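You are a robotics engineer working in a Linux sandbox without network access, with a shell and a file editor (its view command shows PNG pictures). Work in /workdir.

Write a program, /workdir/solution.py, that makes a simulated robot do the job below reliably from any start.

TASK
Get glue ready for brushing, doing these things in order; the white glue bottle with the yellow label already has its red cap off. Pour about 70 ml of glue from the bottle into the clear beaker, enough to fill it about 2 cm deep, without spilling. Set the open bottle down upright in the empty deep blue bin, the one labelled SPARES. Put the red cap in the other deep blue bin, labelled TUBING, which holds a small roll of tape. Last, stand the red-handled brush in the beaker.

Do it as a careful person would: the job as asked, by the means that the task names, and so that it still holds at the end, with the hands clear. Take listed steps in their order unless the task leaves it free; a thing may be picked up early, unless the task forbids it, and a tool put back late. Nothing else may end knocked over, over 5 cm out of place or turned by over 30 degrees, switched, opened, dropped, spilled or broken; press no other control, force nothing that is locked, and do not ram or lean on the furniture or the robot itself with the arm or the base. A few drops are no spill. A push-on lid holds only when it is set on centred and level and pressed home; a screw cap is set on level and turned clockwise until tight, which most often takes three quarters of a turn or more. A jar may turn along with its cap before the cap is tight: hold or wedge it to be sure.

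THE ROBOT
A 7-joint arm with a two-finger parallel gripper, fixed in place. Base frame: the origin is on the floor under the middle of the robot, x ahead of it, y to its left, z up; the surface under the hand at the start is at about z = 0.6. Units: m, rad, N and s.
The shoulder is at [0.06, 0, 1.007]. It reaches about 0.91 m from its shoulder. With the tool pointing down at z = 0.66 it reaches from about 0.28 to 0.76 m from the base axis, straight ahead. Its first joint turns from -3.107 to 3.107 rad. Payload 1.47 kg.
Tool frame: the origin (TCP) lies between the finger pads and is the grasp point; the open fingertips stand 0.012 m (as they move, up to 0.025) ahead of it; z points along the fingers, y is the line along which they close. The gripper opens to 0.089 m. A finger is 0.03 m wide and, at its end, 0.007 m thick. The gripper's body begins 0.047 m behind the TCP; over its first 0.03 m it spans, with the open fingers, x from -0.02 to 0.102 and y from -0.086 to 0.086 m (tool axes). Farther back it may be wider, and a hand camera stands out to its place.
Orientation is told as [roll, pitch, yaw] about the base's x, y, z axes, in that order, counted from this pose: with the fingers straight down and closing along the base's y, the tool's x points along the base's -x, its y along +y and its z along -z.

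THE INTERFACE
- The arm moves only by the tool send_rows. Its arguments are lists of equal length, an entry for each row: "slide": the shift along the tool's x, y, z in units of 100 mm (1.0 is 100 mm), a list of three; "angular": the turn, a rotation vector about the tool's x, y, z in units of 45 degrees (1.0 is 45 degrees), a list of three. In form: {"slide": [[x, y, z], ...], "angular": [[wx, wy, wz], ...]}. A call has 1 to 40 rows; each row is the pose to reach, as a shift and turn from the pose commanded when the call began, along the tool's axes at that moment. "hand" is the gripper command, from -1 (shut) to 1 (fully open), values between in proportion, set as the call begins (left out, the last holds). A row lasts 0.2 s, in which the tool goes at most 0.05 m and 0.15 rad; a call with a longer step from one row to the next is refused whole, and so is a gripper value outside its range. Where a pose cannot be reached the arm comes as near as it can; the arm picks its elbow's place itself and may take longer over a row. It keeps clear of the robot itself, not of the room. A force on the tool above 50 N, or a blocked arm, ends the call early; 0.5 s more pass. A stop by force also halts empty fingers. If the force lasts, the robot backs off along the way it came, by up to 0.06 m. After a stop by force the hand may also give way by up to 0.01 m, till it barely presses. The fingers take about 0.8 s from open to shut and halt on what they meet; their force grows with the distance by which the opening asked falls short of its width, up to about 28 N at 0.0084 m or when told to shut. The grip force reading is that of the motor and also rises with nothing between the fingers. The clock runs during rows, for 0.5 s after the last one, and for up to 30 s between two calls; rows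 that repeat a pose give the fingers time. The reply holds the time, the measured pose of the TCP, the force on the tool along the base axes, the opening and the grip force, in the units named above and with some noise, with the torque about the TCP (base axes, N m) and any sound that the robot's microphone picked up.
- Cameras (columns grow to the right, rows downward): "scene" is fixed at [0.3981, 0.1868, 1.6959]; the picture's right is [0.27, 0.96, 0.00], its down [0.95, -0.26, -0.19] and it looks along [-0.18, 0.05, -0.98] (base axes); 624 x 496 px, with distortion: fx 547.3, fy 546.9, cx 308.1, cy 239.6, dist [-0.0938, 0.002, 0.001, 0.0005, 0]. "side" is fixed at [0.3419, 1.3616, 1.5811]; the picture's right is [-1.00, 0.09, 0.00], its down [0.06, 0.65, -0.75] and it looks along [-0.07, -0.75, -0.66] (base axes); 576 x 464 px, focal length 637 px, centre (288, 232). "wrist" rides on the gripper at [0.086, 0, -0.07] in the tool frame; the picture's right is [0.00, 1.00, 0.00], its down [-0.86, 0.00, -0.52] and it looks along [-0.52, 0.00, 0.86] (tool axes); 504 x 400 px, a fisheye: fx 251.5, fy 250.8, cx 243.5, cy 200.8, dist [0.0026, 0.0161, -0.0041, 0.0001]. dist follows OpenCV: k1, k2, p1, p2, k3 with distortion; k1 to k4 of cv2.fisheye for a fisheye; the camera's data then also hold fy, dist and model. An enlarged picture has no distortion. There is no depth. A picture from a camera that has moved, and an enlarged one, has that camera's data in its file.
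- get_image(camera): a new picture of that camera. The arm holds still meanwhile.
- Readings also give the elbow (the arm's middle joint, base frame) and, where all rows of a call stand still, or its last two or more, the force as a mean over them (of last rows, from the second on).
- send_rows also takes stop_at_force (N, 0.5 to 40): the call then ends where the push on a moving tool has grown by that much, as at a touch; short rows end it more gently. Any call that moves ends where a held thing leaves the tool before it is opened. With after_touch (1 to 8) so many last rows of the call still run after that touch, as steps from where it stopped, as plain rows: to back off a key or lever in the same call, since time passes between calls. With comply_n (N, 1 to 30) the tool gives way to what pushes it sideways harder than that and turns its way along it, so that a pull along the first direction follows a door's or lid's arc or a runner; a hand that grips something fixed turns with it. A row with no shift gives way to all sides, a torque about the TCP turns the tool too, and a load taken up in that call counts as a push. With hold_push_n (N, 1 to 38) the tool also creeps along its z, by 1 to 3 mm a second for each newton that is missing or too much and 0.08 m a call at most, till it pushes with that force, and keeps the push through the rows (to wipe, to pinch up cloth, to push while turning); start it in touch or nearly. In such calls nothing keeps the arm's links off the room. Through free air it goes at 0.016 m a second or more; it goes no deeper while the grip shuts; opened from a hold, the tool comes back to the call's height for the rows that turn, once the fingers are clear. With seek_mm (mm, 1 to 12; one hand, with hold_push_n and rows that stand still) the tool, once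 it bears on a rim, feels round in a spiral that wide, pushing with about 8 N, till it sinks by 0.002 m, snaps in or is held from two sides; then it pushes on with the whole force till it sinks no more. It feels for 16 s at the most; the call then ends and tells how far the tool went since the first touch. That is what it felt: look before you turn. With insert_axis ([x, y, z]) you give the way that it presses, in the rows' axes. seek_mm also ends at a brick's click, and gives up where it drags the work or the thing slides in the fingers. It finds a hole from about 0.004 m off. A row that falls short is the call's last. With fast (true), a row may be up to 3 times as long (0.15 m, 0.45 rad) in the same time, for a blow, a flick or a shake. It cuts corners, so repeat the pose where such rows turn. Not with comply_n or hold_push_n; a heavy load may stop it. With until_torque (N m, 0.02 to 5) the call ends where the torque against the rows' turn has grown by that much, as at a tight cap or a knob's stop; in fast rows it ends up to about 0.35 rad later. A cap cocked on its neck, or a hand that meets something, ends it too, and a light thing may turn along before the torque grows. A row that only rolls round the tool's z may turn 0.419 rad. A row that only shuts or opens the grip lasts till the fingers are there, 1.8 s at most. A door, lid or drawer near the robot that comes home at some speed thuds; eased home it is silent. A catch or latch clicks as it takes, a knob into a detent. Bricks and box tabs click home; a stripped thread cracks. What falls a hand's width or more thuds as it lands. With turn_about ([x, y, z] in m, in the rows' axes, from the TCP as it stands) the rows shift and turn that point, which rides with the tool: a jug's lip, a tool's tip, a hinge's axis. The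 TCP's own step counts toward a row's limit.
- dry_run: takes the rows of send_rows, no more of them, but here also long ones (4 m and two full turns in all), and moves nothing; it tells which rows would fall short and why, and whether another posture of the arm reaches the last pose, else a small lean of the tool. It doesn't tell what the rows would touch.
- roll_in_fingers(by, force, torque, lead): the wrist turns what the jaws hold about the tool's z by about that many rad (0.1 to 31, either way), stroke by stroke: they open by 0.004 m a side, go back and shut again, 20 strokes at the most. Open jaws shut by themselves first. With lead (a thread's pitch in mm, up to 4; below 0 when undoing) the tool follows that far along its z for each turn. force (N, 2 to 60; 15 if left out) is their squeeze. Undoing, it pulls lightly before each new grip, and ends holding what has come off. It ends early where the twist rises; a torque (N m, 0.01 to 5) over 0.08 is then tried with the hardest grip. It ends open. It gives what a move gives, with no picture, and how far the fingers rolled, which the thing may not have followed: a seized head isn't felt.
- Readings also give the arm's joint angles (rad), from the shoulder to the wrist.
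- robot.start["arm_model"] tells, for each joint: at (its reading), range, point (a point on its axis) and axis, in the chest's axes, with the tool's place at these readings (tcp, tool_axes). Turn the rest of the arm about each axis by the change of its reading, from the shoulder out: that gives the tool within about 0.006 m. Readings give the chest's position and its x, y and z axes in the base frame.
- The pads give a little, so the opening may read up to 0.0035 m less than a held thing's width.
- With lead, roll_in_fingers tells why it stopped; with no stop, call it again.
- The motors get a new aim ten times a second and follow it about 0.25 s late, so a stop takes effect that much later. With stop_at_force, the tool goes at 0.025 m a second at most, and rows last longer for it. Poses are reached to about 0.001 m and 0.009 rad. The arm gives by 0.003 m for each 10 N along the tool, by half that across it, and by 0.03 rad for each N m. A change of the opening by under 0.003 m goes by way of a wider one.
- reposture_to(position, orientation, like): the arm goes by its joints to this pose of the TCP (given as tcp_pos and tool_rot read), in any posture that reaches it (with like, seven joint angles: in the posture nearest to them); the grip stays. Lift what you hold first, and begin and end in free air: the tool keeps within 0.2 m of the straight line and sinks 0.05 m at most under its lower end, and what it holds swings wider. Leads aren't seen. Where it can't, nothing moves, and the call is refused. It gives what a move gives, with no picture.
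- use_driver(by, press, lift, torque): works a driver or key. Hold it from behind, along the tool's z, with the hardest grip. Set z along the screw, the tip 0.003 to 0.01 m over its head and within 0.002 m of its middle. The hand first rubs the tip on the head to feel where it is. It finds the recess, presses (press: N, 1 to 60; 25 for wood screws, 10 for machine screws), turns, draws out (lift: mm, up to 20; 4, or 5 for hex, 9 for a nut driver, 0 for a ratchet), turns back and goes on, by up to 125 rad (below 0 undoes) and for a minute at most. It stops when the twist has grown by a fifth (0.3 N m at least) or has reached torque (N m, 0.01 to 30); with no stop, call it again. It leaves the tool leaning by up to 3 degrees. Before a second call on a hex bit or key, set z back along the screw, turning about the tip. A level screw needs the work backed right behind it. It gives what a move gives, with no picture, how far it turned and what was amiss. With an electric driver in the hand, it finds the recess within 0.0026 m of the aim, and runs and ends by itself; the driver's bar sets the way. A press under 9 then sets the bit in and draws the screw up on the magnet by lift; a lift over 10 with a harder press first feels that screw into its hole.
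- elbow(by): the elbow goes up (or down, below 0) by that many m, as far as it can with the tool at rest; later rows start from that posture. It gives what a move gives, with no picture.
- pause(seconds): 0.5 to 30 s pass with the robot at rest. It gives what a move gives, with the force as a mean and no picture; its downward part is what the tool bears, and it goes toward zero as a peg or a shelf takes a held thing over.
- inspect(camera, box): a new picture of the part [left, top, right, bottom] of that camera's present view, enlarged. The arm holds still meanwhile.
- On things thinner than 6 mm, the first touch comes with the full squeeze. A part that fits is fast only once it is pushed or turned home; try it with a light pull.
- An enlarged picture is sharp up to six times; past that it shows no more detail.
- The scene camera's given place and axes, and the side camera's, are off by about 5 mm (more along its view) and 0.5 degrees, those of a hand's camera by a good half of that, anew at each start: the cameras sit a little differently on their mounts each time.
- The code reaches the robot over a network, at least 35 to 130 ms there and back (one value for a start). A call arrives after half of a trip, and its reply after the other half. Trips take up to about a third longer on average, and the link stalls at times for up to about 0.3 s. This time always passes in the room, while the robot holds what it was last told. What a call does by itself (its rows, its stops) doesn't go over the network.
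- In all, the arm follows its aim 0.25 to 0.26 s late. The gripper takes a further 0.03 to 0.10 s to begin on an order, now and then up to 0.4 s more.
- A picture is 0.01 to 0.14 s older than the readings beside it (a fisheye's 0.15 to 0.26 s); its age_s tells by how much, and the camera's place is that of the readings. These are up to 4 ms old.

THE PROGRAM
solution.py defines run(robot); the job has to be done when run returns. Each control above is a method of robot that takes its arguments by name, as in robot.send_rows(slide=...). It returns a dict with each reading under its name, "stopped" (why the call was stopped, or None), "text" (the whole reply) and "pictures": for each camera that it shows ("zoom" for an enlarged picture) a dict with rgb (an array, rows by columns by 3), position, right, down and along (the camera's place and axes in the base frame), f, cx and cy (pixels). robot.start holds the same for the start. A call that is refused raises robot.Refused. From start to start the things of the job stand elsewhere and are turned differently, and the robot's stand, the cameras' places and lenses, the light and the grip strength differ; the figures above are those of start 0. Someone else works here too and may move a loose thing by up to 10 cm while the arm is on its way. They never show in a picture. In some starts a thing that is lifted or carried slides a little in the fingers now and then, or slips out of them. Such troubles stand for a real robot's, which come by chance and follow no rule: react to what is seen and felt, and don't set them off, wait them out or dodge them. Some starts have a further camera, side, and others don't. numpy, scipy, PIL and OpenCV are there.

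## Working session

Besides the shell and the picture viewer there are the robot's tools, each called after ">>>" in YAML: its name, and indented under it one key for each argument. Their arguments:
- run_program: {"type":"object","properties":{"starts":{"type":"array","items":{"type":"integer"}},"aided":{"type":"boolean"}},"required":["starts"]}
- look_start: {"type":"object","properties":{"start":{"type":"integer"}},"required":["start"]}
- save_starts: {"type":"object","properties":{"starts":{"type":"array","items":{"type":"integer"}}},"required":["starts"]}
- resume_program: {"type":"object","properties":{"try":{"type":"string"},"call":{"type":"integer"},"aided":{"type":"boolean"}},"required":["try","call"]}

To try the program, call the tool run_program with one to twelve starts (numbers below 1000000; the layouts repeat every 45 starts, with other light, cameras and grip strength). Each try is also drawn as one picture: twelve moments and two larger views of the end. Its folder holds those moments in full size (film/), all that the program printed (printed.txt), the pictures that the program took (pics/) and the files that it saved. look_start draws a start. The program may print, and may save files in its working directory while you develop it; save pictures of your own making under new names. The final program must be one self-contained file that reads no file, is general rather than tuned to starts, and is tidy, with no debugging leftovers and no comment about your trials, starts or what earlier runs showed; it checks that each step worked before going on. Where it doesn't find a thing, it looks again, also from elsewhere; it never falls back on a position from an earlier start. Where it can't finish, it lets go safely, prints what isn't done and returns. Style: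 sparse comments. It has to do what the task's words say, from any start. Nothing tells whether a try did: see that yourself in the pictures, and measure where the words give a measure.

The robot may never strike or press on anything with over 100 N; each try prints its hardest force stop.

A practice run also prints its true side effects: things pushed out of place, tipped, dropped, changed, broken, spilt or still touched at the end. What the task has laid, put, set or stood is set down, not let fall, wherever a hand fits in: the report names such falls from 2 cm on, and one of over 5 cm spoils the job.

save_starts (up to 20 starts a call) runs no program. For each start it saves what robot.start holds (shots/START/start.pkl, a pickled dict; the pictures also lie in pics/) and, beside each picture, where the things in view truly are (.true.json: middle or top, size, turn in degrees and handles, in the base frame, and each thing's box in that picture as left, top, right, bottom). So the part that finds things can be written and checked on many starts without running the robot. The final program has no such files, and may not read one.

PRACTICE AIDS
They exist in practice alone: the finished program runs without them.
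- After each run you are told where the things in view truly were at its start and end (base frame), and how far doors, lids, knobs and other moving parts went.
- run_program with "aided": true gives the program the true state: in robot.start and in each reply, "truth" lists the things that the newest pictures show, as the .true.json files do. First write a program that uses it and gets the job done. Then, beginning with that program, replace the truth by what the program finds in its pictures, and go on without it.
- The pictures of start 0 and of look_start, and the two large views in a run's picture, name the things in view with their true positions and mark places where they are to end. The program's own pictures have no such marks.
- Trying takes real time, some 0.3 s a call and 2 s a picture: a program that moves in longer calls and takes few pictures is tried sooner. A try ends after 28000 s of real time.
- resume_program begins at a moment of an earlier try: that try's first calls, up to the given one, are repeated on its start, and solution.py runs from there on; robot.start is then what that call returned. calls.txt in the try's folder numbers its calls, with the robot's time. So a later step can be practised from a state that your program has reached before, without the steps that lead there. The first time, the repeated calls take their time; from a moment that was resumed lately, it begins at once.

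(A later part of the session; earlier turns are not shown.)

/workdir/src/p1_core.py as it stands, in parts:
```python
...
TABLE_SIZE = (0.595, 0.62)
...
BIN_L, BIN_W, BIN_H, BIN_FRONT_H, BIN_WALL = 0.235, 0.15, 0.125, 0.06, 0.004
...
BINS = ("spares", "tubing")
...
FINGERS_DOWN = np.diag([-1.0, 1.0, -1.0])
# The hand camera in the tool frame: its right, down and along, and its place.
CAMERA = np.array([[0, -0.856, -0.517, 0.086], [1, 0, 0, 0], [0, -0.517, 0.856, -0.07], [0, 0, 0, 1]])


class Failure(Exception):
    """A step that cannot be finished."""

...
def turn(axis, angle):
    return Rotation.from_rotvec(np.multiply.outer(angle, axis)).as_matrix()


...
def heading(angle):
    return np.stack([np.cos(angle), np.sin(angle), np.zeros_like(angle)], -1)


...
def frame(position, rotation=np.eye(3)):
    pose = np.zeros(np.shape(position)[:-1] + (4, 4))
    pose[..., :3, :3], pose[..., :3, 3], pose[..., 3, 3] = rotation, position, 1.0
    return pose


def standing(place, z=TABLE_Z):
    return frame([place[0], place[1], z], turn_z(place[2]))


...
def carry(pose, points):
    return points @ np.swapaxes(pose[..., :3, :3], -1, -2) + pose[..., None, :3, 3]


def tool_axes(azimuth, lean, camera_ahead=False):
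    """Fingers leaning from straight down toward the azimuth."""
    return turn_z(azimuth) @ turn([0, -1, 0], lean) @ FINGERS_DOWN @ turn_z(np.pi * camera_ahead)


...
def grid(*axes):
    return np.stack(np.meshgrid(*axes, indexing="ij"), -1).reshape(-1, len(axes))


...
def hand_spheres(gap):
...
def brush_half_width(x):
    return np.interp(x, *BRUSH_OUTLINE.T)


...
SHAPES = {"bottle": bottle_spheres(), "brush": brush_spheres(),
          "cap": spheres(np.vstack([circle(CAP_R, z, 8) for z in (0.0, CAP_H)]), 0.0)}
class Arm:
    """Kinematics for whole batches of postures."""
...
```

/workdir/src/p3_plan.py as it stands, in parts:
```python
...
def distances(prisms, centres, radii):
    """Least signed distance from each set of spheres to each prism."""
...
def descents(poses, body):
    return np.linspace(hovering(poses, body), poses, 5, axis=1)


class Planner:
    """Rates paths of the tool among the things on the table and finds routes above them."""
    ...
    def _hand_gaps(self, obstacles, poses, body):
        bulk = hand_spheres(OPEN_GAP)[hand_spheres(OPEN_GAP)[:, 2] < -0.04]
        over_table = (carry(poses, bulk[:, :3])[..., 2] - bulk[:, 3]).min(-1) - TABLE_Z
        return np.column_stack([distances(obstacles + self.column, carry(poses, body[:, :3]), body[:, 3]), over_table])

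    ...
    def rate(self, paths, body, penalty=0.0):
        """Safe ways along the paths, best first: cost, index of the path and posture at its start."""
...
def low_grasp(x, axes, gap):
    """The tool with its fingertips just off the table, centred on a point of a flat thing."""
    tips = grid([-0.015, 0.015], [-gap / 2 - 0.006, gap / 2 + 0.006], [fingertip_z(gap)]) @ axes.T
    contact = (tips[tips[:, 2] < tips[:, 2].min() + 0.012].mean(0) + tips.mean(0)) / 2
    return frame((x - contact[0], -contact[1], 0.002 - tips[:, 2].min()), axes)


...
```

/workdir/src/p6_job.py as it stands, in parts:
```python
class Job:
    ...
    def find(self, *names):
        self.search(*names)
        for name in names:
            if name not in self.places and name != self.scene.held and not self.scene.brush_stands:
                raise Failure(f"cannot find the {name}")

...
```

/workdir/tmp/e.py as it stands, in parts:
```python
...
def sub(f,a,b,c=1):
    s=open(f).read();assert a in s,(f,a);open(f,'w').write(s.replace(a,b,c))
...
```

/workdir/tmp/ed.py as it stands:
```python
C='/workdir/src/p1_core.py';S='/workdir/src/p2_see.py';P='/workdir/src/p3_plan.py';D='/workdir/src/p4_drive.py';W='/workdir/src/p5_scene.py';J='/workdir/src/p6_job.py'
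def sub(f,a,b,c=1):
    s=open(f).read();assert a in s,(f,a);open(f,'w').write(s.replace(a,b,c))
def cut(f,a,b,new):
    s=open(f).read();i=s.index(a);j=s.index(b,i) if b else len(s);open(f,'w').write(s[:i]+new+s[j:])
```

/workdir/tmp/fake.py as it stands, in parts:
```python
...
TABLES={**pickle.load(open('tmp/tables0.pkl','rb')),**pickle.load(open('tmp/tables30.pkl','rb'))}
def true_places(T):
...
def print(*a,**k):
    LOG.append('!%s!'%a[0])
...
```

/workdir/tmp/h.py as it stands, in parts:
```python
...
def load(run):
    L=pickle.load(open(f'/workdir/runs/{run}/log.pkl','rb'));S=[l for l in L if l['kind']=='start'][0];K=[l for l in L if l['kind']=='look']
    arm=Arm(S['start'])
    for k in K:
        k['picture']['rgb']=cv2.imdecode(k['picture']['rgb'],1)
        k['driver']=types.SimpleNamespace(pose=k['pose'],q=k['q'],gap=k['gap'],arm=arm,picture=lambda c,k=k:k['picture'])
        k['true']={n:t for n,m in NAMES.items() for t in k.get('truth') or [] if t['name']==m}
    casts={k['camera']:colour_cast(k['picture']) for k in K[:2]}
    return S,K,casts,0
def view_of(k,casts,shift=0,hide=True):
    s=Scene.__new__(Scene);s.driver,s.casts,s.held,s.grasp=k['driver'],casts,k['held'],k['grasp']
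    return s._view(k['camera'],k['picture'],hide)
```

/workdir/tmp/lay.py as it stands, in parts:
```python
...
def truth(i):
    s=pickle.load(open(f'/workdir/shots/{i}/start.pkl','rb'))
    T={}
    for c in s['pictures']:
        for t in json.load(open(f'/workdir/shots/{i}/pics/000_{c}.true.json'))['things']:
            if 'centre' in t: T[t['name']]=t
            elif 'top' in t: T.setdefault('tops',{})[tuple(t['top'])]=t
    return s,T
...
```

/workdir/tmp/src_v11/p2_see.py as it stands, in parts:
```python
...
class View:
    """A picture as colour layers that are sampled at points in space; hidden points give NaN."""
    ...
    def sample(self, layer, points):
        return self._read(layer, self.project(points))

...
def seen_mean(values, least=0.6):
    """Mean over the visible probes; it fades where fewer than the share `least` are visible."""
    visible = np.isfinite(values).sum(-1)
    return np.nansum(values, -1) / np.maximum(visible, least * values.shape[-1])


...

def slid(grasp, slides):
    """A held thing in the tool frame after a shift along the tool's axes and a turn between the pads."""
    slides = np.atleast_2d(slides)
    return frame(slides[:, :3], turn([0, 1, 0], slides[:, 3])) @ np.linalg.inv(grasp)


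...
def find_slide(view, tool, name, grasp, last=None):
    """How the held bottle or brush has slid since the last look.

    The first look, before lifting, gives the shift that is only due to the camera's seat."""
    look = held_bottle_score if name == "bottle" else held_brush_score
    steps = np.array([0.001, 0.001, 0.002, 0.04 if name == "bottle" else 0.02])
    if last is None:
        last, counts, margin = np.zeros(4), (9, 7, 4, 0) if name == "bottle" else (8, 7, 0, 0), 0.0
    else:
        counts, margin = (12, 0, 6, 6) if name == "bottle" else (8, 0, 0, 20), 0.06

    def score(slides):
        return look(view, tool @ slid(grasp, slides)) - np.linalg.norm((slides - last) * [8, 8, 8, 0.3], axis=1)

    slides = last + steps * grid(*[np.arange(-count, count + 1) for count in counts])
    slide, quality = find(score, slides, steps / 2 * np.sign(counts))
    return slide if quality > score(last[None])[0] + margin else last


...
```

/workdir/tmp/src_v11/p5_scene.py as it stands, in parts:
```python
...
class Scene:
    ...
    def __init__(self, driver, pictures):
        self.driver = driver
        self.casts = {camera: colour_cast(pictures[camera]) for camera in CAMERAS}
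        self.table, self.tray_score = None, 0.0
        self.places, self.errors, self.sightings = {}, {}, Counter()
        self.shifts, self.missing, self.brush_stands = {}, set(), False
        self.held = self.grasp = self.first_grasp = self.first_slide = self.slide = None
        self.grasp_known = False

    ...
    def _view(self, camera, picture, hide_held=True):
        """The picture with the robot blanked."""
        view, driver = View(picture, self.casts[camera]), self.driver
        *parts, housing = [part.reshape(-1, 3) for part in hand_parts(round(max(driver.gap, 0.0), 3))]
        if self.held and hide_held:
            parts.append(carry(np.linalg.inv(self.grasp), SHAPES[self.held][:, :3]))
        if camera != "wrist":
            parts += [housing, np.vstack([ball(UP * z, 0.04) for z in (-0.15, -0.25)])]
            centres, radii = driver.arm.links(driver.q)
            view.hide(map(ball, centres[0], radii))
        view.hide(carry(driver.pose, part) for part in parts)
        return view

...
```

```bash
cd /workdir; cat tmp/ed.py > tmp/e.py; cat >> tmp/e.py <<'EOF'
sub(C,'''[-0.517, 0.856, -0.07], [0, 0, 0, 1]])
'''.replace("[-0.517","[0, -0.517"),'''[0, -0.517, 0.856, -0.07], [0, 0, 0, 1]])
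# The outline that one wide-open finger shows to the hand camera, in the tool frame.
FINGER_OUTLINE = np.array([(0.0105, -0.0564, -0.0276), (0.0105, -0.0564, -0.0141), (0.0105, -0.0549, 0.0149),
                           (0.0125, -0.0463, 0.0126), (-0.0175, -0.0461, 0.0127), (-0.0175, -0.0461, -0.0258)])
''')
sub(S,'''def slid(grasp, slides):''','''def find_seat(view, tool):
    """How far the hand camera sits off its given place, in tool axes, from the dark fingers standing wide open."""
    edge = np.vstack([np.linspace(a, b, 9)[1:-1] for a, b in pairwise(FINGER_OUTLINE)])
    outward = np.cross(np.repeat(np.diff(FINGER_OUTLINE, axis=0), 7, 0), edge - CAMERA[:3, 3])
    outward /= np.linalg.norm(outward, axis=1, keepdims=True)
    edge, outward = (np.vstack([points, points * [1, -1, 1]]) for points in (edge, outward))

    def score(shifts, spread=0.0004):
        outside, inside = (view.sample("grey", carry(tool, edge + side * spread * outward - shifts[:, None]))
                           for side in (1, -1))
        return seen_mean(np.tanh(outside - inside))

    shifts = grid(*[np.arange(-0.011, 0.0115, 0.001)] * 3)
    shift, quality = find(score, shifts, (0.0005, 0.0005, 0.0005), rough=partial(score, spread=0.0008))
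    return shift * (quality > 0.25)


def slid(grasp, slides):''')
sub(S,"only due to the camera's seat.","only due to errors of sight.")
sub(W,'''        self.table, self.tray_score''','''        self.seat = find_seat(View(pictures["wrist"], self.casts["wrist"]), driver.pose)
        self.table, self.tray_score''')
sub(W,'''        if camera != "wrist":
            parts +=''','''        if camera == "wrist":
            view.position = view.position + driver.pose[:3, :3] @ self.seat
        else:
            parts +=''')
sub('/workdir/tmp/h.py',"    return S,K,casts,0","    k=[k for k in K if k['camera']=='wrist'][0];casts['seat']=find_seat(View(k['picture'],casts['wrist']),k['pose'])\n    return S,K,casts,0")
sub('/workdir/tmp/h.py',"    return s._view","    s.seat=casts['seat']\n    return s._view")
EOF
python3 tmp/e.py; cat > tmp/t27.py <<'EOF'
exec(open('tmp/h.py').read())
_,T=pickle.load(open('tmp/seat.pkl','rb'))
for i in range(60):
    st=pickle.load(open(f'shots/{i}/start.pkl','rb'));v=View(st['pictures']['wrist'],(0,0))
    tool=frame(st['tcp_pos'],Rotation.from_euler('xyz',st['tool_rot']).as_matrix()@FINGERS_DOWN);t0=time.time()
    s=find_seat(v,tool);print(i,st['finger_gap'],(s*1000),((s-T[i])*1000),'%.1f'%(time.time()-t0),end=' | ' if i%2==0 else '\n')
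EOF
python3 tmp/t27.py; cat tmp/t19.py;  python3 tmp/t19.py 0
```

```text
0 0.0886 [-1.6  3.   1.8] [-0.4 -0.4 -0.4] 0.3 | 1 0.0885 [0.1 0.  3.4] [-0.1  0.1 -0.7] 0.3
2 0.0889 [1.9 1.7 1.3] [ 0.6 -0.1 -0. ] 0.4 | 3 0.0887 [-0.7 -0.4  3.9] [-0.6 -0.2 -0.2] 0.3
4 0.0889 [-3.4 -1.2  3.9] [-0.6 -0.6 -0.1] 0.3 | 5 0.089 [ 2.9  2.  -2.9] [-0.7  0.4 -0.2] 0.2
6 0.0889 [2.8 2.4 0. ] [-0.   0.5 -0.1] 0.3 | 7 0.0889 [ 0.9  2.3 -6.2] [-0.6  0.8 -0.7] 0.3
8 0.089 [0.2 0.3 1.9] [ 0.2  0.2 -0.3] 0.2 | 9 0.0887 [-6.5 -0.7  4.8] [-0.3  0.4 -0.2] 0.3
10 0.0889 [-0.3 -0.5  2.5] [-0.5 -0.2 -0.2] 0.2 | 11 0.0888 [-2.4  1.5 -2.2] [-0.9  0.  -0.3] 0.2
12 0.089 [-1.7 -1.1  3.6] [-0.5 -0.3 -0.2] 0.2 | 13 0.0887 [-2.2  0.4 -1.3] [-0.6  0.   0.1] 0.2
14 0.0888 [ 3.  -2.1 -4.5] [ 0.1 -0.4 -0.2] 0.2 | 15 0.0888 [ 0.5  3.9 -2.9] [-0.9  0.5 -0.5] 0.2
16 0.0887 [-1.6  0.8  1.1] [-0.2 -0.5 -0.5] 0.3 | 17 0.0888 [-1.5  1.6  3.8] [-0.2  0.2 -0.3] 0.3
18 0.0886 [ 2.5 -0.5 -3.8] [ 0.1  0.1 -0.5] 0.3 | 19 0.0889 [-5.3  3.8  8.1] [-0.8 -0.1 -0.4] 0.3
20 0.0889 [-3.2 -1.4  5.9] [-0.6  0.3  0.1] 0.3 | 21 0.0888 [-1.   2.4 -2.2] [-0.2 -0.4 -0.2] 0.3
22 0.0886 [ 2.2  3.2 -4.8] [-0.   0.7 -0.6] 0.3 | 23 0.0885 [ 0.4 -1.7 -3.7] [-0.2 -0.4  0.1] 0.3
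24 0.0887 [-0.7  1.4  0. ] [-0.9 -0.1 -0.2] 0.3 | 25 0.0888 [ 2.5  1.  -0.1] [-0.1 -0.4  0. ] 0.3
26 0.0888 [ 0.8 -2.9  4.7] [-0.8 -0.4 -0.3] 0.3 | 27 0.0892 [0.8 1.4 0.8] [ 0.4  0.3 -0.5] 0.3
28 0.0889 [ 1.5  2.1 -3. ] [-0.8 -0.2 -0.2] 0.3 | 29 0.0887 [-6.2  1.4  0.7] [-1.4 -0.4 -0.8] 0.3
30 0.0889 [-2.7  0.6  6.4] [ 0.1  0.3 -0.3] 0.3 | 31 0.0888 [-1.9  3.4  3.6] [-0.1 -0.2 -0.2] 0.3
32 0.0887 [ 0.9  0.9 -0.9] [ 0.1 -0.2 -0.1] 0.3 | 33 0.0888 [-2.7  0.   2.4] [-0.4 -0.4 -0.2] 0.3
34 0.0888 [-4.3 -0.5  3.1] [-0.9  0.4 -0.3] 0.3 | 35 0.0886 [-0.7 -0.9  0.4] [-0.2  0.4 -0.4] 0.2
36 0.089 [ 2.1 -0.2 -0. ] [-0.5  0.6  0.1] 0.2 | 37 0.0888 [ 2.5  0.3 -3.2] [-0.1  0.6  0. ] 0.3
38 0.0889 [ 6.9  0.8 -7.4] [ 0.   0.  -1.6] 0.3 | 39 0.0889 [ 1.   1.1 -3.3] [-0.1  0.2 -0. ] 0.3
40 0.0889 [-0.4  3.8 -4. ] [-0.2 -0.3 -0.4] 0.3 | 41 0.0887 [-1.4  4.6 -4.5] [-0.4  0.4 -0.2] 0.3
42 0.0886 [-3.1  1.3  3.7] [-0.7  0.2  0.1] 0.3 | 43 0.0886 [-1.9  0.5 -4.4] [-0.6  0.2 -0.2] 0.3
44 0.0886 [ 0.4  3.  -0.2] [-0.4 -0.1 -0. ] 0.3 | 45 0.0887 [ 0.   2.  -3.2] [-0.9  0.  -0. ] 0.3
46 0.089 [-0.2  0.5  0.2] [-0.5  0.2 -0.1] 0.3 | 47 0.0889 [ 3.4  1.6 -6.7] [ 0.   0.5 -0.3] 0.3
48 0.0889 [-0.3  1.  -1.7] [-0.9  0.1 -0.2] 0.3 | 49 0.0887 [-2.7  2.4  1.2] [-0.6  0.5 -0.3] 0.3
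50 0.089 [0.7 0.3 1.1] [-0.2  0.5 -0. ] 0.3 | 51 0.0888 [-2.9  0.8  4.1] [ 0.1 -0.2 -0.1] 0.3
52 0.0889 [ 4.1 -1.9 -5.6] [-0.3 -0.4 -0.6] 0.3 | 53 0.0888 [ 1.9  0.  -1.2] [-0.1  0.3 -0.3] 0.3
54 0.0888 [ 1.   4.  -5.4] [-0.6  0.5 -0.4] 0.3 | 55 0.0888 [-1.9 -2.1 -2.7] [-0.  -0.4 -0.1] 0.3
56 0.0889 [-2.   4.   2.5] [-0.5  0.6 -0.2] 0.3 | 57 0.0889 [-0.4  2.1 -0.8] [-0.2 -0.5  0. ] 0.3
58 0.0888 [ 0.8  1.3 -2.1] [-0.2  0.8 -0.2] 0.3 | 59 0.0888 [-2.2 -2.4 -0.2] [-0.9  0.3  0.1] 0.4
import pickle,glob,os,numpy as np,sys
NAMES=dict(bottle='glue bottle',beaker='lab beaker',cap='glue bottle cap',brush='glue brush')
for p in sorted(glob.glob('runs/%s*/log.pkl'%sys.argv[1])):
    L=pickle.load(open(p,'rb'));last={};t=0;o=[];touched=set()
    if not isinstance(L[0],dict): continue
    for l in L:
        if l['kind']=='call': t=l['reply'].get('time',t)
        if l['kind']!='look' or 'pose' not in l: continue
        if l['held']: last.pop(l['held'],None)
        for x in l.get('truth') or []:
            n=x['name']
            k=next((k for k,m in NAMES.items() if m==n),n)
            if k==l['held'] or 'centre' not in x: continue
            c=np.array(x['centre'])
            if k in last and np.linalg.norm(c-last[k][0])>.012: o.append('%s t%.0f-%.0f d%.0f hand %.0f->%.0f'%(k,last[k][1],t,1000*np.linalg.norm(c-last[k][0]),1000*last[k][2],1000*np.linalg.norm(l['pose'][:3,3]-last[k][0])))
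            last[k]=(c,t,np.linalg.norm(l['pose'][:3,3]-c))
    print(p[5:-8],*o,sep=' | ')
007_start0
007_start24 | brush t373-387 d87 hand 105->204
008_start11
008_start13
008_start18
008_start2
008_start21 | brush t338-346 d38 hand 69->204 | brush t379-384 d97 hand 105->69 | brush t418-426 d17 hand 58->201
008_start26 | brush t270-275 d68 hand 95->50
008_start3
008_start30
008_start35
008_start42
008_start7
008_start9
009_start13
009_start21
009_start7
010_start13
010_start21
010_start26 | beaker t475-490 d35 hand 211->271 | beaker t538-546 d14 hand 208->269 | beaker t569-584 d19 hand 209->271 | beaker t613-628 d16 hand 212->273
010_start3 | brush t556-562 d59 hand 104->65
011_start1
011_start10
011_start12
011_start14
011_start15
011_start16
011_start17
011_start19 | brush t1830-1840 d80 hand 105->200
011_start4 | brush t484-489 d68 hand 109->71
011_start5 | brush t457-462 d84 hand 85->31 | brush t499-506 d16 hand 73->201
011_start6
011_start8
```

```bash
cd /workdir; cat runs/011_start6/printed.txt | cut -c1-200 | tail -30; export OMP_NUM_THREADS=1; python3 tmp/fake.py '[6]'; cat > tmp/t28.py <<'EOF'
exec(open('tmp/h.py').read())
np.set_printoptions(precision=3)
S,K,casts,_=load('011_start6')
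k=K[-1];print(k['places'],S['table'])
for k in K[2],K[-1]: print([(t['name'],t.get('centre',t.get('top')),t.get('yaw')) for t in k['truth']])
k=[k for k in K if k['camera']=='scene'][-1]
cv2.imwrite('tmp/m.png',cv2.resize(k['picture']['rgb'][...,::-1],None,fx=2,fy=2))
EOF
python3 tmp/t28.py
```

```text
REFUSED pause the controller broke the call off; the robot may have moved
Poured 66 ml by weight.
Trying again: there is no safe way to the brush.
Trying again: there is no safe way to the brush.
Trying again: there is no safe way to the brush.
Trying again: there is no safe way to the brush.
Trying again: there is no safe way to the brush.
Trying again: there is no safe way to the brush.
Trying again: there is no safe way to the brush.
Trying again: there is no safe way to the brush.
Trying again: there is no safe way to the brush.
Trying again: there is no safe way to the brush.
Trying again: there is no safe way to the brush.
Trying again: there is no safe way to the brush.
Stopped: there is no safe way to the brush. Not done: standing the brush in the beaker.
6 None(141,63,0.50) bott(43,123,0.83) bottle L25 T1 [135   0  45   0] beak(22,74,0.46) !Poured 77 ml by weight.! T0 spar(15,109,0.25) cap(71,124,0.23) cap L0 tubi(8,86,0.58) brus(5,88,0.87) brush L-15 tabl(69,99,0.31) brus(37,146,0.73) brush L24 [2] beak(126,141,0.71) !All four steps are done.! n106 t24
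{'tubing': array([0.131, 0.486, 2.358]), 'tape': array([0.089, 0.528, 0.   ]), 'spares': array([0.271, 0.618, 5.447]), 'brush': array([0.443, 0.555, 3.923]), 'beaker': array([0.509, 0.452, 0.   ]), 'tray': array([0.364, 0.738, 2.381]), 'bottle': array([0.285, 0.604, 0.   ]), 'cap': array([0.134, 0.45 , 0.   ])} [0.377 0.098 0.791]
[('glue bottle', [0.357, 0.465, 0.666], -147.0), ('lab beaker', [0.51, 0.452, 0.647], 169.0), ('shelf bin', [0.27, 0.622, 0.604], 42.0), ('glue bottle cap', [0.33, 0.236, 0.608], -135.0), ('shelf bin', [0.13, 0.488, 0.604], -135.0), ('glue brush', [0.444, 0.556, 0.606], -135.0), ('tubing bin', [0.13, 0.488, 0.662], -135.0), ('insulating tape', [0.088, 0.53, 0.613], -135.0), ('spares bin', [0.27, 0.622, 0.662], 42.0)]
[('glue bottle', [0.286, 0.604, 0.67], 119.0), ('lab beaker', [0.51, 0.452, 0.647], 169.0), ('shelf bin', [0.27, 0.622, 0.604], 42.0), ('glue bottle cap', [0.128, 0.448, 0.612], -59.0), ('shelf bin', [0.13, 0.488, 0.604], -135.0), ('glue brush', [0.444, 0.556, 0.606], -135.0), ('tubing bin', [0.13, 0.488, 0.662], -135.0), ('insulating tape', [0.088, 0.53, 0.613], -135.0), ('spares bin', [0.27, 0.622, 0.662], 42.0), ('maroon dust sheet', [-0.109, 0.599, 0.67], None)]
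```

View /workdir/tmp/m.png

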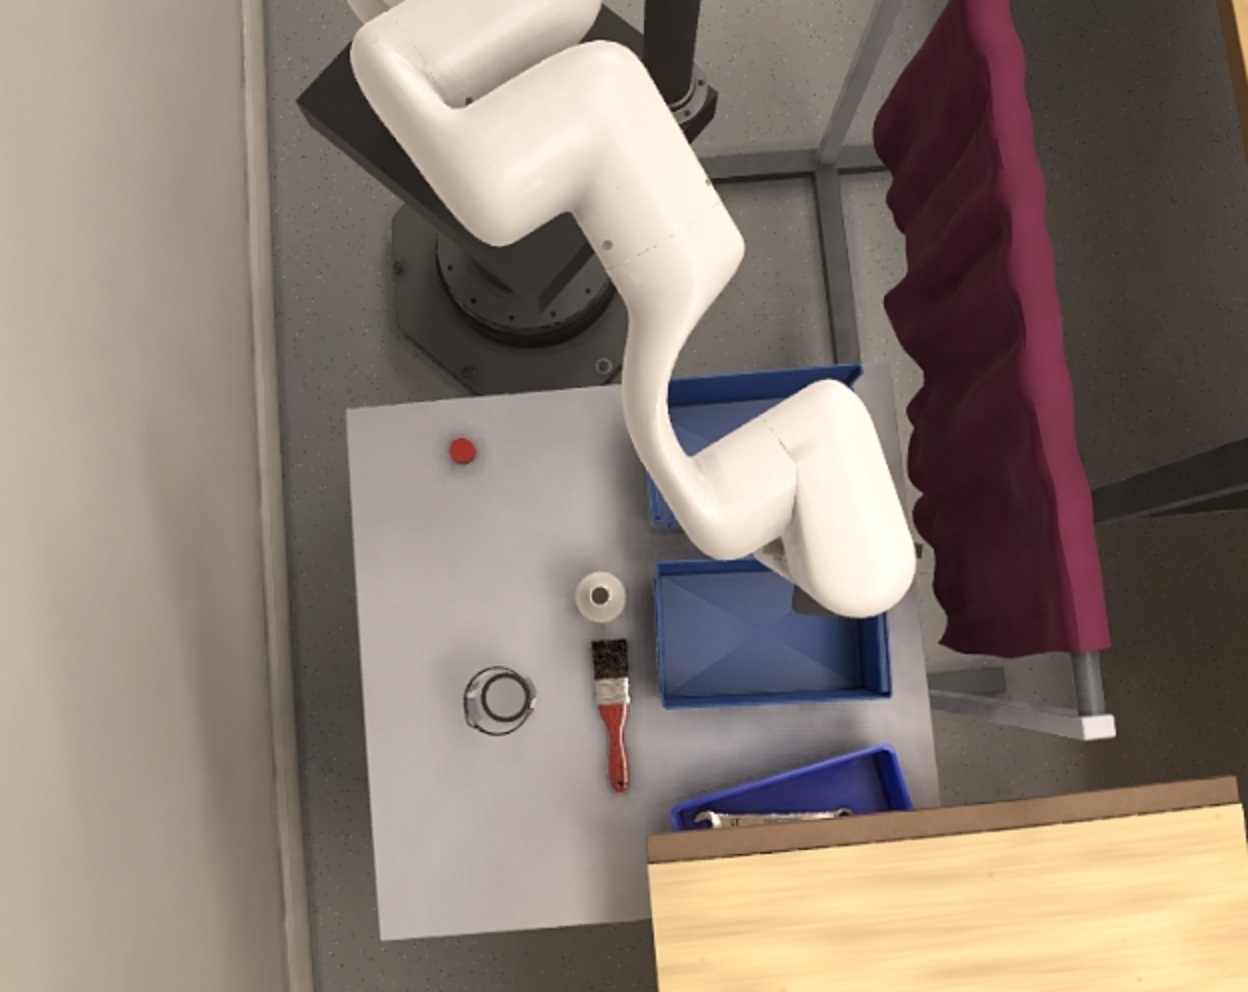

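```bash
cd /workdir; cat > tmp/t29.py <<'EOF'
exec(open('tmp/h.py').read())
np.set_printoptions(precision=3)
S,K,casts,_=load('011_start6')
k=K[-1];P=dict(k['places']);brush=P.pop('brush');pl=Planner(k['driver'].arm,S['table'],P)
for op in .06,.045,.036:
    body=hand_spheres(op);print(op,np.abs(body[:,1]).max())
    opts=grid([-.07,-.058,-.04,-.02,0,.027,.06],[0,np.pi],np.radians([0,-15,15,-30,30]),np.radians([-15,0,15,30,45]),np.radians([0,-10,10]))
    G=np.array([low_grasp(x,tool_axes(side+skew,lean,True)@turn([1,0,0],roll),2*brush_half_width(x)) for x,side,skew,lean,roll in opts])
    paths=descents(standing(brush)@G,body)
    gaps=np.min([pl._hand_gaps(pl.furniture+pl.things,paths[:,j],body) for j in range(5)],0).min(1)
    W=pl.rate(paths,body);seen=set()
    for c,i,q in W:
        if i in seen or len(seen)>11: continue
        seen.add(i);print('  %.2f'%c,(opts[i]*[1000,57.3,57.3,57.3,57.3]).round(),'gap %.0f'%(1000*gaps[i]))
EOF
python3 tmp/t29.py
```

```text
0.06 0.0767
  0.61 [-58.   0.  15. -15. -10.] gap 8
  0.61 [-70.   0.  15. -15. -10.] gap 8
  0.62 [ 60. 180.  15.  45.  10.] gap 10
  0.63 [ 60. 180. -15.   0.  10.] gap 6
  0.69 [ 60.   0. -15.   0. -10.] gap 6
  0.71 [ 60. 180.   0.  30.  10.] gap 5
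  0.73 [-70. 180.  15.  30.  10.] gap 13
  0.75 [-40. 180. -30.   0.  10.] gap 8
  0.75 [ 60. 180.   0.  15.  10.] gap 4
  0.76 [ 60.   0.   0. -15. -10.] gap 4
  0.77 [-40.   0. -30.   0. -10.] gap 8
  0.82 [ 60. 180.  30.  45.   0.] gap 8
0.045 0.0712
  0.37 [ 60. 180.  15.  45.  10.] gap 15
  0.43 [-58.   0.  15. -15. -10.] gap 11
  0.45 [ 60. 180.  30.  45.   0.] gap 14
  0.46 [ 60. 180. -15.   0.  10.] gap 9
  0.46 [ 60. 180.   0.  30.  10.] gap 9
  0.47 [-70.   0.  15. -15. -10.] gap 12
  0.51 [ 60.   0. -15.   0. -10.] gap 9
  0.54 [ 60. 180.  15.  30.  10.] gap 9
  0.54 [-40. 180. -30.   0.  10.] gap 10
  0.54 [ 60. 180.   0.  15.  10.] gap 7
  0.55 [ 60.   0.   0. -15. -10.] gap 7
  0.56 [-40.   0. -30.   0. -10.] gap 10
0.036 0.0676
  0.31 [ 60. 180.  15.  45.  10.] gap 15
  0.33 [ 60. 180. -15.   0.  10.] gap 13
  0.35 [ 60. 180.   0.  15.  10.] gap 11
  0.36 [ 60. 180.   0.  30.  10.] gap 12
  0.36 [ 60. 180.  30.  45.   0.] gap 14
  0.36 [ 60.   0.   0. -15. -10.] gap 11
  0.36 [ 60. 180.  15.  30.  10.] gap 13
  0.39 [ 60.   0. -15.   0. -10.] gap 13
  0.40 [ 60.   0.  15. -15. -10.] gap 14
  0.40 [-58.   0.  15. -15. -10.] gap 12
  0.41 [ 60. 180.  15.  15.  10.] gap 14
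  0.45 [ 60. 180.   0.   0.  10.] gap 12
```

```bash
cd /workdir; cat > tmp/t30.py <<'EOF'
import sys;sys.argv=sys.argv[:1]+sys.argv[1:];ARG=sys.argv[1]
__name__='x';exec(open('tmp/fake.py').read());print=builtins.print
TR=pickle.load(open('tmp/trays.pkl','rb'))
def family(opts): return np.array([low_grasp(x,tool_axes(side+skew,lean,True)@turn([1,0,0],roll),2*brush_half_width(x)) for x,side,skew,lean,roll in opts])
def need(o): return 2*brush_half_width(o[:,0])/np.cos(o[:,2])+.03*np.abs(np.tan(o[:,2]))
F={'old':(grid([-.058,.027],[0,np.pi],np.radians([0,-15,15,-30,30]),np.radians([0,15,30,45]),[0]),.06)}
for r in 0,8:
    o=grid([-.07,-.055,-.035],[0,np.pi],np.radians([0,-10,10,-20,20]),np.radians([-15,0,15,30,45]),np.unique(np.radians([0,-r,r])));F['n%d'%r]=(o,.04)
    o=grid([.027,.06],[0,np.pi],np.radians([0,-10,10]),np.radians([-15,0,15,30,45]),np.unique(np.radians([0,-r,r])));F['w%d'%r]=(o,.052)
G={k:family(o) for k,(o,_) in F.items()}
def best(pl,brush):
    out=[]
    for k,(o,op) in F.items():
        body=hand_spheres(op);paths=descents(standing(brush)@G[k],body)
        W=pl.rate(paths,body)
        if not W: out.append(0);continue
        idx=np.unique([w[1] for w in W]);out.append(int(1000*np.min([pl._hand_gaps(pl.furniture+pl.things,paths[idx,j],body) for j in range(5)],0).min(1).max()))
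        if k=='old' and out[0]>12: break
    return out
rng=np.random.default_rng(1)
for i in eval(ARG):
    st,T=truth(i);PL=true_places(T);PL['tray']=TR[i%45];brush=PL.pop('brush');PL.pop('bottle');PL.pop('cap');pl=Planner(Arm(st),TABLES[i],PL)
    o=[best(pl,brush)];n=0
    while n<12:
        b=brush+np.append(heading(rng.uniform(0,7))[:2]*rng.uniform(.04,.1),rng.uniform(-.5,.5));pts=carry(standing(b),SHAPES['brush'][:,:3])
        loc=carry(np.linalg.inv(standing(TABLES[i])),pts)
        if (loc[:,:2]<.01).any() or (loc[:,:2]>np.array(TABLE_SIZE)-.01).any() or distances(pl.things+pl.furniture,pts[None],0.).min()<.02: continue
        if any((np.abs(carry(np.linalg.inv(standing(PL[k])),pts)[:,:2])<[BIN_L/2,BIN_W/2]).all(1).any() for k in BINS): continue
        n+=1;r=best(pl,b)
        if len(r)>1: o.append(r)
    print(i,o[0],'moved:',*o[1:],flush=True)
EOF
export OMP_NUM_THREADS=1; (timeout 570 python3 tmp/t30.py 'range(0,45,2)' > tmp/o1.txt 2>&1 &) ; timeout 560 python3 tmp/t30.py 'range(1,45,2)' > tmp/o2.txt 2>&1; sleep 10; cat tmp/o1.txt tmp/o2.txt | sort -n
```

```text
0 [71] moved:
1 [8, 0, 18, 11, 18] moved:
2 [71] moved:
3 [71] moved:
4 [71] moved:
5 [38] moved: [0, 0, 0, 0, 0] [0, 0, 0, 0, 0] [0, 0, 0, 0, 0]
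6 [5, 0, 0, 13, 12] moved: [10, 11, 11, 20, 15] [9, 20, 5, 20, 15] [12, 24, 0, 24, 7] [7, 15, 8, 18, 20] [9, 19, 8, 22, 15]
7 [71] moved:
8 [71] moved:
9 [69] moved:
10 [71] moved:
11 [71] moved:
12 [71] moved:
13 [20] moved: [5, 0, 20, 5, 20] [8, 0, 5, 14, 8]
14 [71] moved:
15 [42] moved: [0, 0, 0, 0, 0] [0, 0, 0, 0, 0] [0, 0, 0, 0, 0] [0, 0, 0, 9, 0] [10, 0, 23, 9, 49]
16 [71] moved:
17 [61] moved:
18 [22] moved:
19 [71] moved:
20 [69] moved:
21 [69] moved:
22 [71] moved:
23 [29] moved: [12, 10, 12, 10, 14] [8, 12, 0, 18, 7] [12, 21, 12, 29, 17]
24 [71] moved:
25 [70] moved:
26 [26] moved: [6, 0, 20, 7, 23] [5, 0, 19, 0, 21] [4, 0, 9, 0, 12]
27 [67] moved:
28 [69] moved:
29 [68] moved:
30 [45] moved:
31 [61] moved:
32 [70] moved:
33 [71] moved:
34 [47] moved:
35 [61] moved:
36 [71] moved:
37 [66] moved: [4, 5, 22, 7, 30]
38 [71] moved:
39 [22] moved:
40 [71] moved:
41 [71] moved:
42 [71] moved:
43 [71] moved:
44 [53] moved:
```

```bash
cd /workdir; ls runs/011_start5; for r in 011_start5 010_start21 011_start4 008_start13; do echo "== $r"; cut -c1-160 runs/$r/printed.txt | head -40; done; cat tmp/t21.py; python3 tmp/t21.py 0
```

```text
calls.txt
film
film.png
log.pkl
pics
printed.txt
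solution.py
== 011_start5
   send_rows 66.5 stopped in row 7: the held thing left the tool; the commanded pose is now the measured one [0.7, 1.5, 2.6] None
Trying again: the bottle slipped out of the fingers.
REFUSED pause the controller broke the call off; the robot may have moved
Poured 68 ml by weight.
Trying again: the fingers missed the brush.
Trying again: the fingers missed the brush.
All four steps are done.
== 010_start21
   send_rows 53.6 stopped in row 8: the held thing left the tool; the commanded pose is now the measured one [0.7, 0.1, 0.6] None
Trying again: the bottle slipped out of the fingers.
Poured 69 ml by weight.
   send_rows 535.8 stopped in row 7: the held thing left the tool; the commanded pose is now the measured one [1.1, 0.0, -1.3] None
Trying again: the brush slipped out of the fingers.
All four steps are done.
== 011_start4
REFUSED pause the controller broke the call off; the robot may have moved
REFUSED pause the controller broke the call off; the robot may have moved
Poured 76 ml by weight.
   send_rows 440.3 stopped in row 12: the held thing left the tool; the commanded pose is now the measured one [-0.1, -0.2, -0.3] None
Trying again: the cap slipped out of the fingers.
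Trying again: there is no safe way to the cap.
Trying again: there is no safe way to the cap.
Trying again: there is no safe way to the cap.
Trying again: there is no safe way to the cap.
Trying again: there is no safe way to the cap.
Trying again: there is no safe way to the cap.
Trying again: there is no safe way to the cap.
Trying again: there is no safe way to the cap.
Trying again: there is no safe way to the cap.
Trying again: there is no safe way to the cap.
Trying again: there is no safe way to the cap.
Trying again: something has moved at the brush.
   send_rows 521.7 stopped in row 8: the held thing left the tool; the commanded pose is now the measured one [0.2, 0.9, 2.0] None
Trying again: the brush slipped out of the fingers.
Trying again: the brush slipped out of the fingers.
Trying again: the brush slipped out of the fingers.
All four steps are done.
== 008_start13
took bottle 32.0; 82.0:12 86.0:22   held 14 bottle off [ 0.5  0.  -2.3] tilt 84 89.3 gap 0.0508
89.4:30   held 15 bottle off [ 0.9 -0.8 -2.1] tilt 88 92.5 gap 0.0508
92.3:34   held 16 bottle off [ 0.6 -0.1 -2.8] tilt 90 94.7 gap 0.0508
94.9:58   held 17 bottle off [ 0.3 -0.1 -2. ] tilt 91 96.0 gap 0.0508
95.7:61   held 18 bottle off [ 0.8  0.3 -1.9] tilt 91 96.4 gap 0.0508
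96.5:69 full 1.690 poured 67.3
  held 19 bottle off [-1.3  0.9 -1.5] tilt 35 39.9 gap 0.0508
  held 20 bottle off [ 0.9  1.3 -0.5] tilt 5 0.1 gap 0.0508
  held 21 bottle off [ 1.5  0.8 -3. ] tilt 5 0.1 gap 0.0508
took cap 0.0;   held 28 cap off [ -1.2   1.  -20.1] tilt 4 0.3 gap 0.0287
   send_rows 282.5 stopped in row 2: the held thing left the tool; the commanded pose is now the measured one [0.7, 0.3, -0.2] None
let go cap False [0.2237 0.4283 0.7753]
Trying again: the cap slipped out of the fingers
MOVED cap [0.2237471  0.4282746  0.78359265] [0.204      0.455      2.30383461] look 29
Trying again: there is no safe way to the cap
Trying again: there is no safe way to the cap
Trying again: there is no safe way to the cap
Trying again: there is no safe way to the cap
Traceback (most recent call last):
  File "solution.py", line 1222, in run
    try: Job(Spy(robot)).do()
         ~~~~~~~~~~~~~~~~~~^^
  File "solution.py", line 1126, in do
    self.attempt(step)
    ~~~~~~~~~~~~^^^^^^
  File "solution.py", line 1121, in attempt
    raise Failure(reason)
<run_path>.Failure: there is no safe way to the cap
import pickle,glob,os,numpy as np,sys
np.set_printoptions(precision=3,suppress=True,linewidth=200)
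for p in sorted(glob.glob('runs/%s*/log.pkl'%sys.argv[1])):
    L=pickle.load(open(p,'rb'))
    if not isinstance(L[0],dict): continue
    C=[l for l in L if l['kind']=='call' and 'time' in l['reply']]
    for i,l in enumerate(C):
        r=l['reply']
        if 'left the tool' in (r.get('stopped') or '') :
            print(p[5:-8])
            for x in C[i-2:i+2]:
                q=x['reply'];print('    ',x['name'],q['time'],q['tcp_pos'],q['tool_rot'],q['finger_gap'],q['gripper_force'],q['force'],q.get('sound',''),(q.get('stopped') or '')[:22])
008_start13
     reposture_to 279.6 [0.3461, 0.4569, 0.8284] [0.214, 0.328, -2.105] 0.0287 23.5 [-0.1, 0.4, -0.4]  
     reposture_to 281.0 [0.2235, 0.4286, 0.8025] [-0.002, -0.002, -2.358] 0.0287 23.8 [-0.4, 0.1, 0.5]  
     send_rows 282.5 [0.224, 0.4288, 0.8027] [0.0, 0.002, -2.358] 0.0001 19.8 [0.7, 0.3, -0.2]  stopped in row 2: the 
     send_rows 284.9 [0.224, 0.4288, 0.8027] [0.0, 0.0, -2.358] 0.0499 0.1 [0.9, -0.2, -0.1]  
008_start21
     send_rows 337.8 [0.3516, 0.2289, 0.6317] [0.0, -0.272, 1.311] 0.0607 0.1 [0.1, -0.2, -0.5]  
     send_rows 339.7 [0.3515, 0.2289, 0.6316] [0.0, -0.272, 1.311] 0.0232 27.6 [-0.7, 0.6, -0.5]  
     send_rows 342.0 [0.3501, 0.2263, 0.8068] [0.0, -0.277, 1.309] 0.0003 22.4 [-0.1, 0.0, -0.5]  stopped in row 8: the 
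     send_rows 344.9 [0.3504, 0.2265, 0.8067] [-0.002, -0.277, 1.309] 0.06 0.1 [-0.2, 0.0, -0.3]  
008_start21
     send_rows 359.1 [0.3195, 0.2002, 0.6298] [-0.004, -0.278, 0.962] 0.06 0.0 [-0.3, -0.5, -0.1]  
     send_rows 361.1 [0.3195, 0.2002, 0.6299] [-0.004, -0.278, 0.962] 0.023 27.8 [0.5, -0.6, -0.2]  
     send_rows 363.2 [0.321, 0.2001, 0.7951] [0.0, -0.283, 0.96] 0.0 22.5 [1.2, 0.5, -0.2]  stopped in row 8: the 
     send_rows 366.4 [0.32, 0.2, 0.7944] [0.0, -0.281, 0.962] 0.0601 0.1 [-0.2, 0.7, -0.4]  
008_start21
     send_rows 417.7 [0.2351, 0.1746, 0.6308] [-0.005, 0.525, 0.827] 0.0601 0.2 [-0.2, -0.1, -0.4]  
     send_rows 419.4 [0.2354, 0.1738, 0.6309] [-0.001, 0.525, 0.831] 0.0231 27.8 [-0.7, -0.7, 0.6]  
     send_rows 421.5 [0.2342, 0.1734, 0.7836] [-0.006, 0.517, 0.831] 0.0002 17.6 [-0.7, 0.6, 1.2]  stopped in row 8: the 
     send_rows 422.5 [0.2337, 0.1733, 0.8016] [-0.003, 0.52, 0.83] 0.0002 17.9 [-0.2, -0.5, -1.0]  
009_start21
     send_rows 118.7 [0.4695, 0.4328, 0.6293] [0.003, -0.146, 2.335] 0.0232 28.0 [0.0, -0.3, -0.4]  
     send_rows 119.9 [0.4677, 0.431, 0.658] [-0.002, -0.136, 2.337] 0.0232 28.3 [0.0, 0.8, 0.1]  
     send_rows 122.4 [0.4693, 0.4322, 0.8012] [0.0, -0.138, 2.344] 0.0002 22.5 [-0.7, 0.4, -0.2]  stopped in row 7: the 
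     send_rows 124.2 [0.4693, 0.4322, 0.8012] [0.0, -0.138, 2.344] 0.0595 0.1 [0.6, 0.2, -0.4]  
010_start21
     send_rows 48.7 [0.4168, 0.2027, 0.6877] [-0.002, 0.436, 1.395] 0.08 0.0 [-0.1, 0.4, -0.5]  
     send_rows 51.2 [0.4166, 0.2027, 0.6879] [-0.002, 0.436, 1.395] 0.0521 27.4 [-1.1, 0.5, 0.5]  
     send_rows 53.6 [0.419, 0.2023, 0.8218] [-0.012, 0.419, 1.384] 0.0 19.7 [0.7, 0.1, 0.6]  stopped in row 8: the 
     reposture_to 58.0 [0.337, 0.349, 0.8541] [0.053, 0.199, 1.791] 0.0 19.1 [-0.3, 0.0, 0.1]  
010_start21
     send_rows 531.4 [0.3556, 0.2218, 0.6298] [-0.002, -0.281, 1.253] 0.0604 0.1 [-0.8, 0.5, 0.3]  
     send_rows 533.5 [0.3556, 0.2216, 0.6298] [-0.002, -0.281, 1.253] 0.0231 27.5 [-0.3, 0.1, 0.2]  
     send_rows 535.8 [0.3559, 0.223, 0.7655] [-0.003, -0.288, 1.253] 0.0 22.5 [1.1, 0.0, -1.3]  stopped in row 7: the 
     send_rows 537.0 [0.355, 0.2217, 0.8004] [-0.002, -0.286, 1.252] 0.0 22.5 [0.7, -0.7, 0.1]  
011_start19
     reposture_to 1866.1 [0.4293, 0.3369, 0.8009] [-0.002, 0.002, -1.824] 0.0385 27.9 [0.1, 0.4, -0.4]  
     send_rows 1867.5 [0.4311, 0.336, 0.8007] [-0.002, 0.0, -1.826] 0.0385 27.9 [0.1, 0.0, 0.0]  
     send_rows 1874.1 [0.4297, 0.3355, 0.6589] [0.004, 0.002, -1.824] 0.0 21.7 [0.6, 0.4, 0.8]  stopped in row 31: the
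     send_rows 1876.0 [0.4297, 0.3359, 0.8002] [0.004, 0.002, -1.824] 0.0 22.0 [-0.3, 0.6, 0.7]  
011_start4
     reposture_to 435.9 [0.0374, 0.4712, 0.8007] [0.002, 0.004, 0.784] 0.0286 24.7 [0.1, -0.8, 0.2]  
     send_rows 437.4 [0.0375, 0.4722, 0.8017] [0.003, 0.003, 0.782] 0.0286 24.6 [0.6, 0.1, -0.9]  
     send_rows 440.3 [0.0376, 0.4725, 0.7501] [-0.002, 0.002, 0.785] 0.0 20.2 [-0.1, -0.2, -0.3]  stopped in row 12: the
     send_rows 441.5 [0.0369, 0.4715, 0.7997] [-0.002, 0.002, 0.785] 0.0 20.0 [-0.2, -0.7, -1.0]  
011_start4
     send_rows 517.2 [0.5471, 0.3989, 0.6308] [0.0, -0.417, 0.961] 0.0602 0.1 [0.3, -0.1, 0.3]  
     send_rows 519.3 [0.5473, 0.3989, 0.631] [0.0, -0.417, 0.961] 0.0232 25.0 [0.5, 0.3, -0.8]  
     send_rows 521.7 [0.548, 0.3998, 0.7907] [-0.004, -0.428, 0.963] 0.0 14.8 [0.2, 0.9, 2.0]  stopped in row 8: the 
     send_rows 525.3 [0.5466, 0.3982, 0.786] [-0.002, -0.42, 0.961] 0.0603 0.0 [-0.3, 1.0, 0.4]  
011_start5
     send_rows 62.5 [0.2604, 0.3656, 0.6885] [-0.003, 0.434, 2.094] 0.0802 0.2 [0.6, 0.3, 0.1]  
     send_rows 64.4 [0.2602, 0.3655, 0.6886] [-0.005, 0.434, 2.092] 0.0522 27.9 [0.2, 0.6, 0.1]  
     send_rows 66.5 [0.2618, 0.3683, 0.8027] [-0.009, 0.427, 2.089] 0.0003 22.4 [0.7, 1.5, 2.6]  stopped in row 7: the 
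     reposture_to 70.1 [0.2617, 0.471, 0.8535] [0.005, 0.23, 2.115] 0.0003 22.7 [-0.5, 0.1, -0.3]  
011_start8
     reposture_to 161.5 [0.4079, 0.2444, 0.8619] [-0.199, 0.374, -1.611] 0.0516 27.9 [0.3, -0.6, -0.8]  
     reposture_to 162.8 [0.3832, 0.2769, 0.8625] [-0.346, 0.232, -1.957] 0.0516 27.7 [-0.1, -0.3, -1.6]  
     reposture_to 164.8 [0.3705, 0.2817, 0.8562] [-0.169, -0.005, -1.597] 0.0 15.4 [-0.5, -0.4, 0.4]  the held thing left th
     reposture_to 169.0 [0.3201, 0.3571, 0.8763] [-0.105, 0.047, -0.868] 0.0 15.3 [0.8, 0.2, 0.1]  
```

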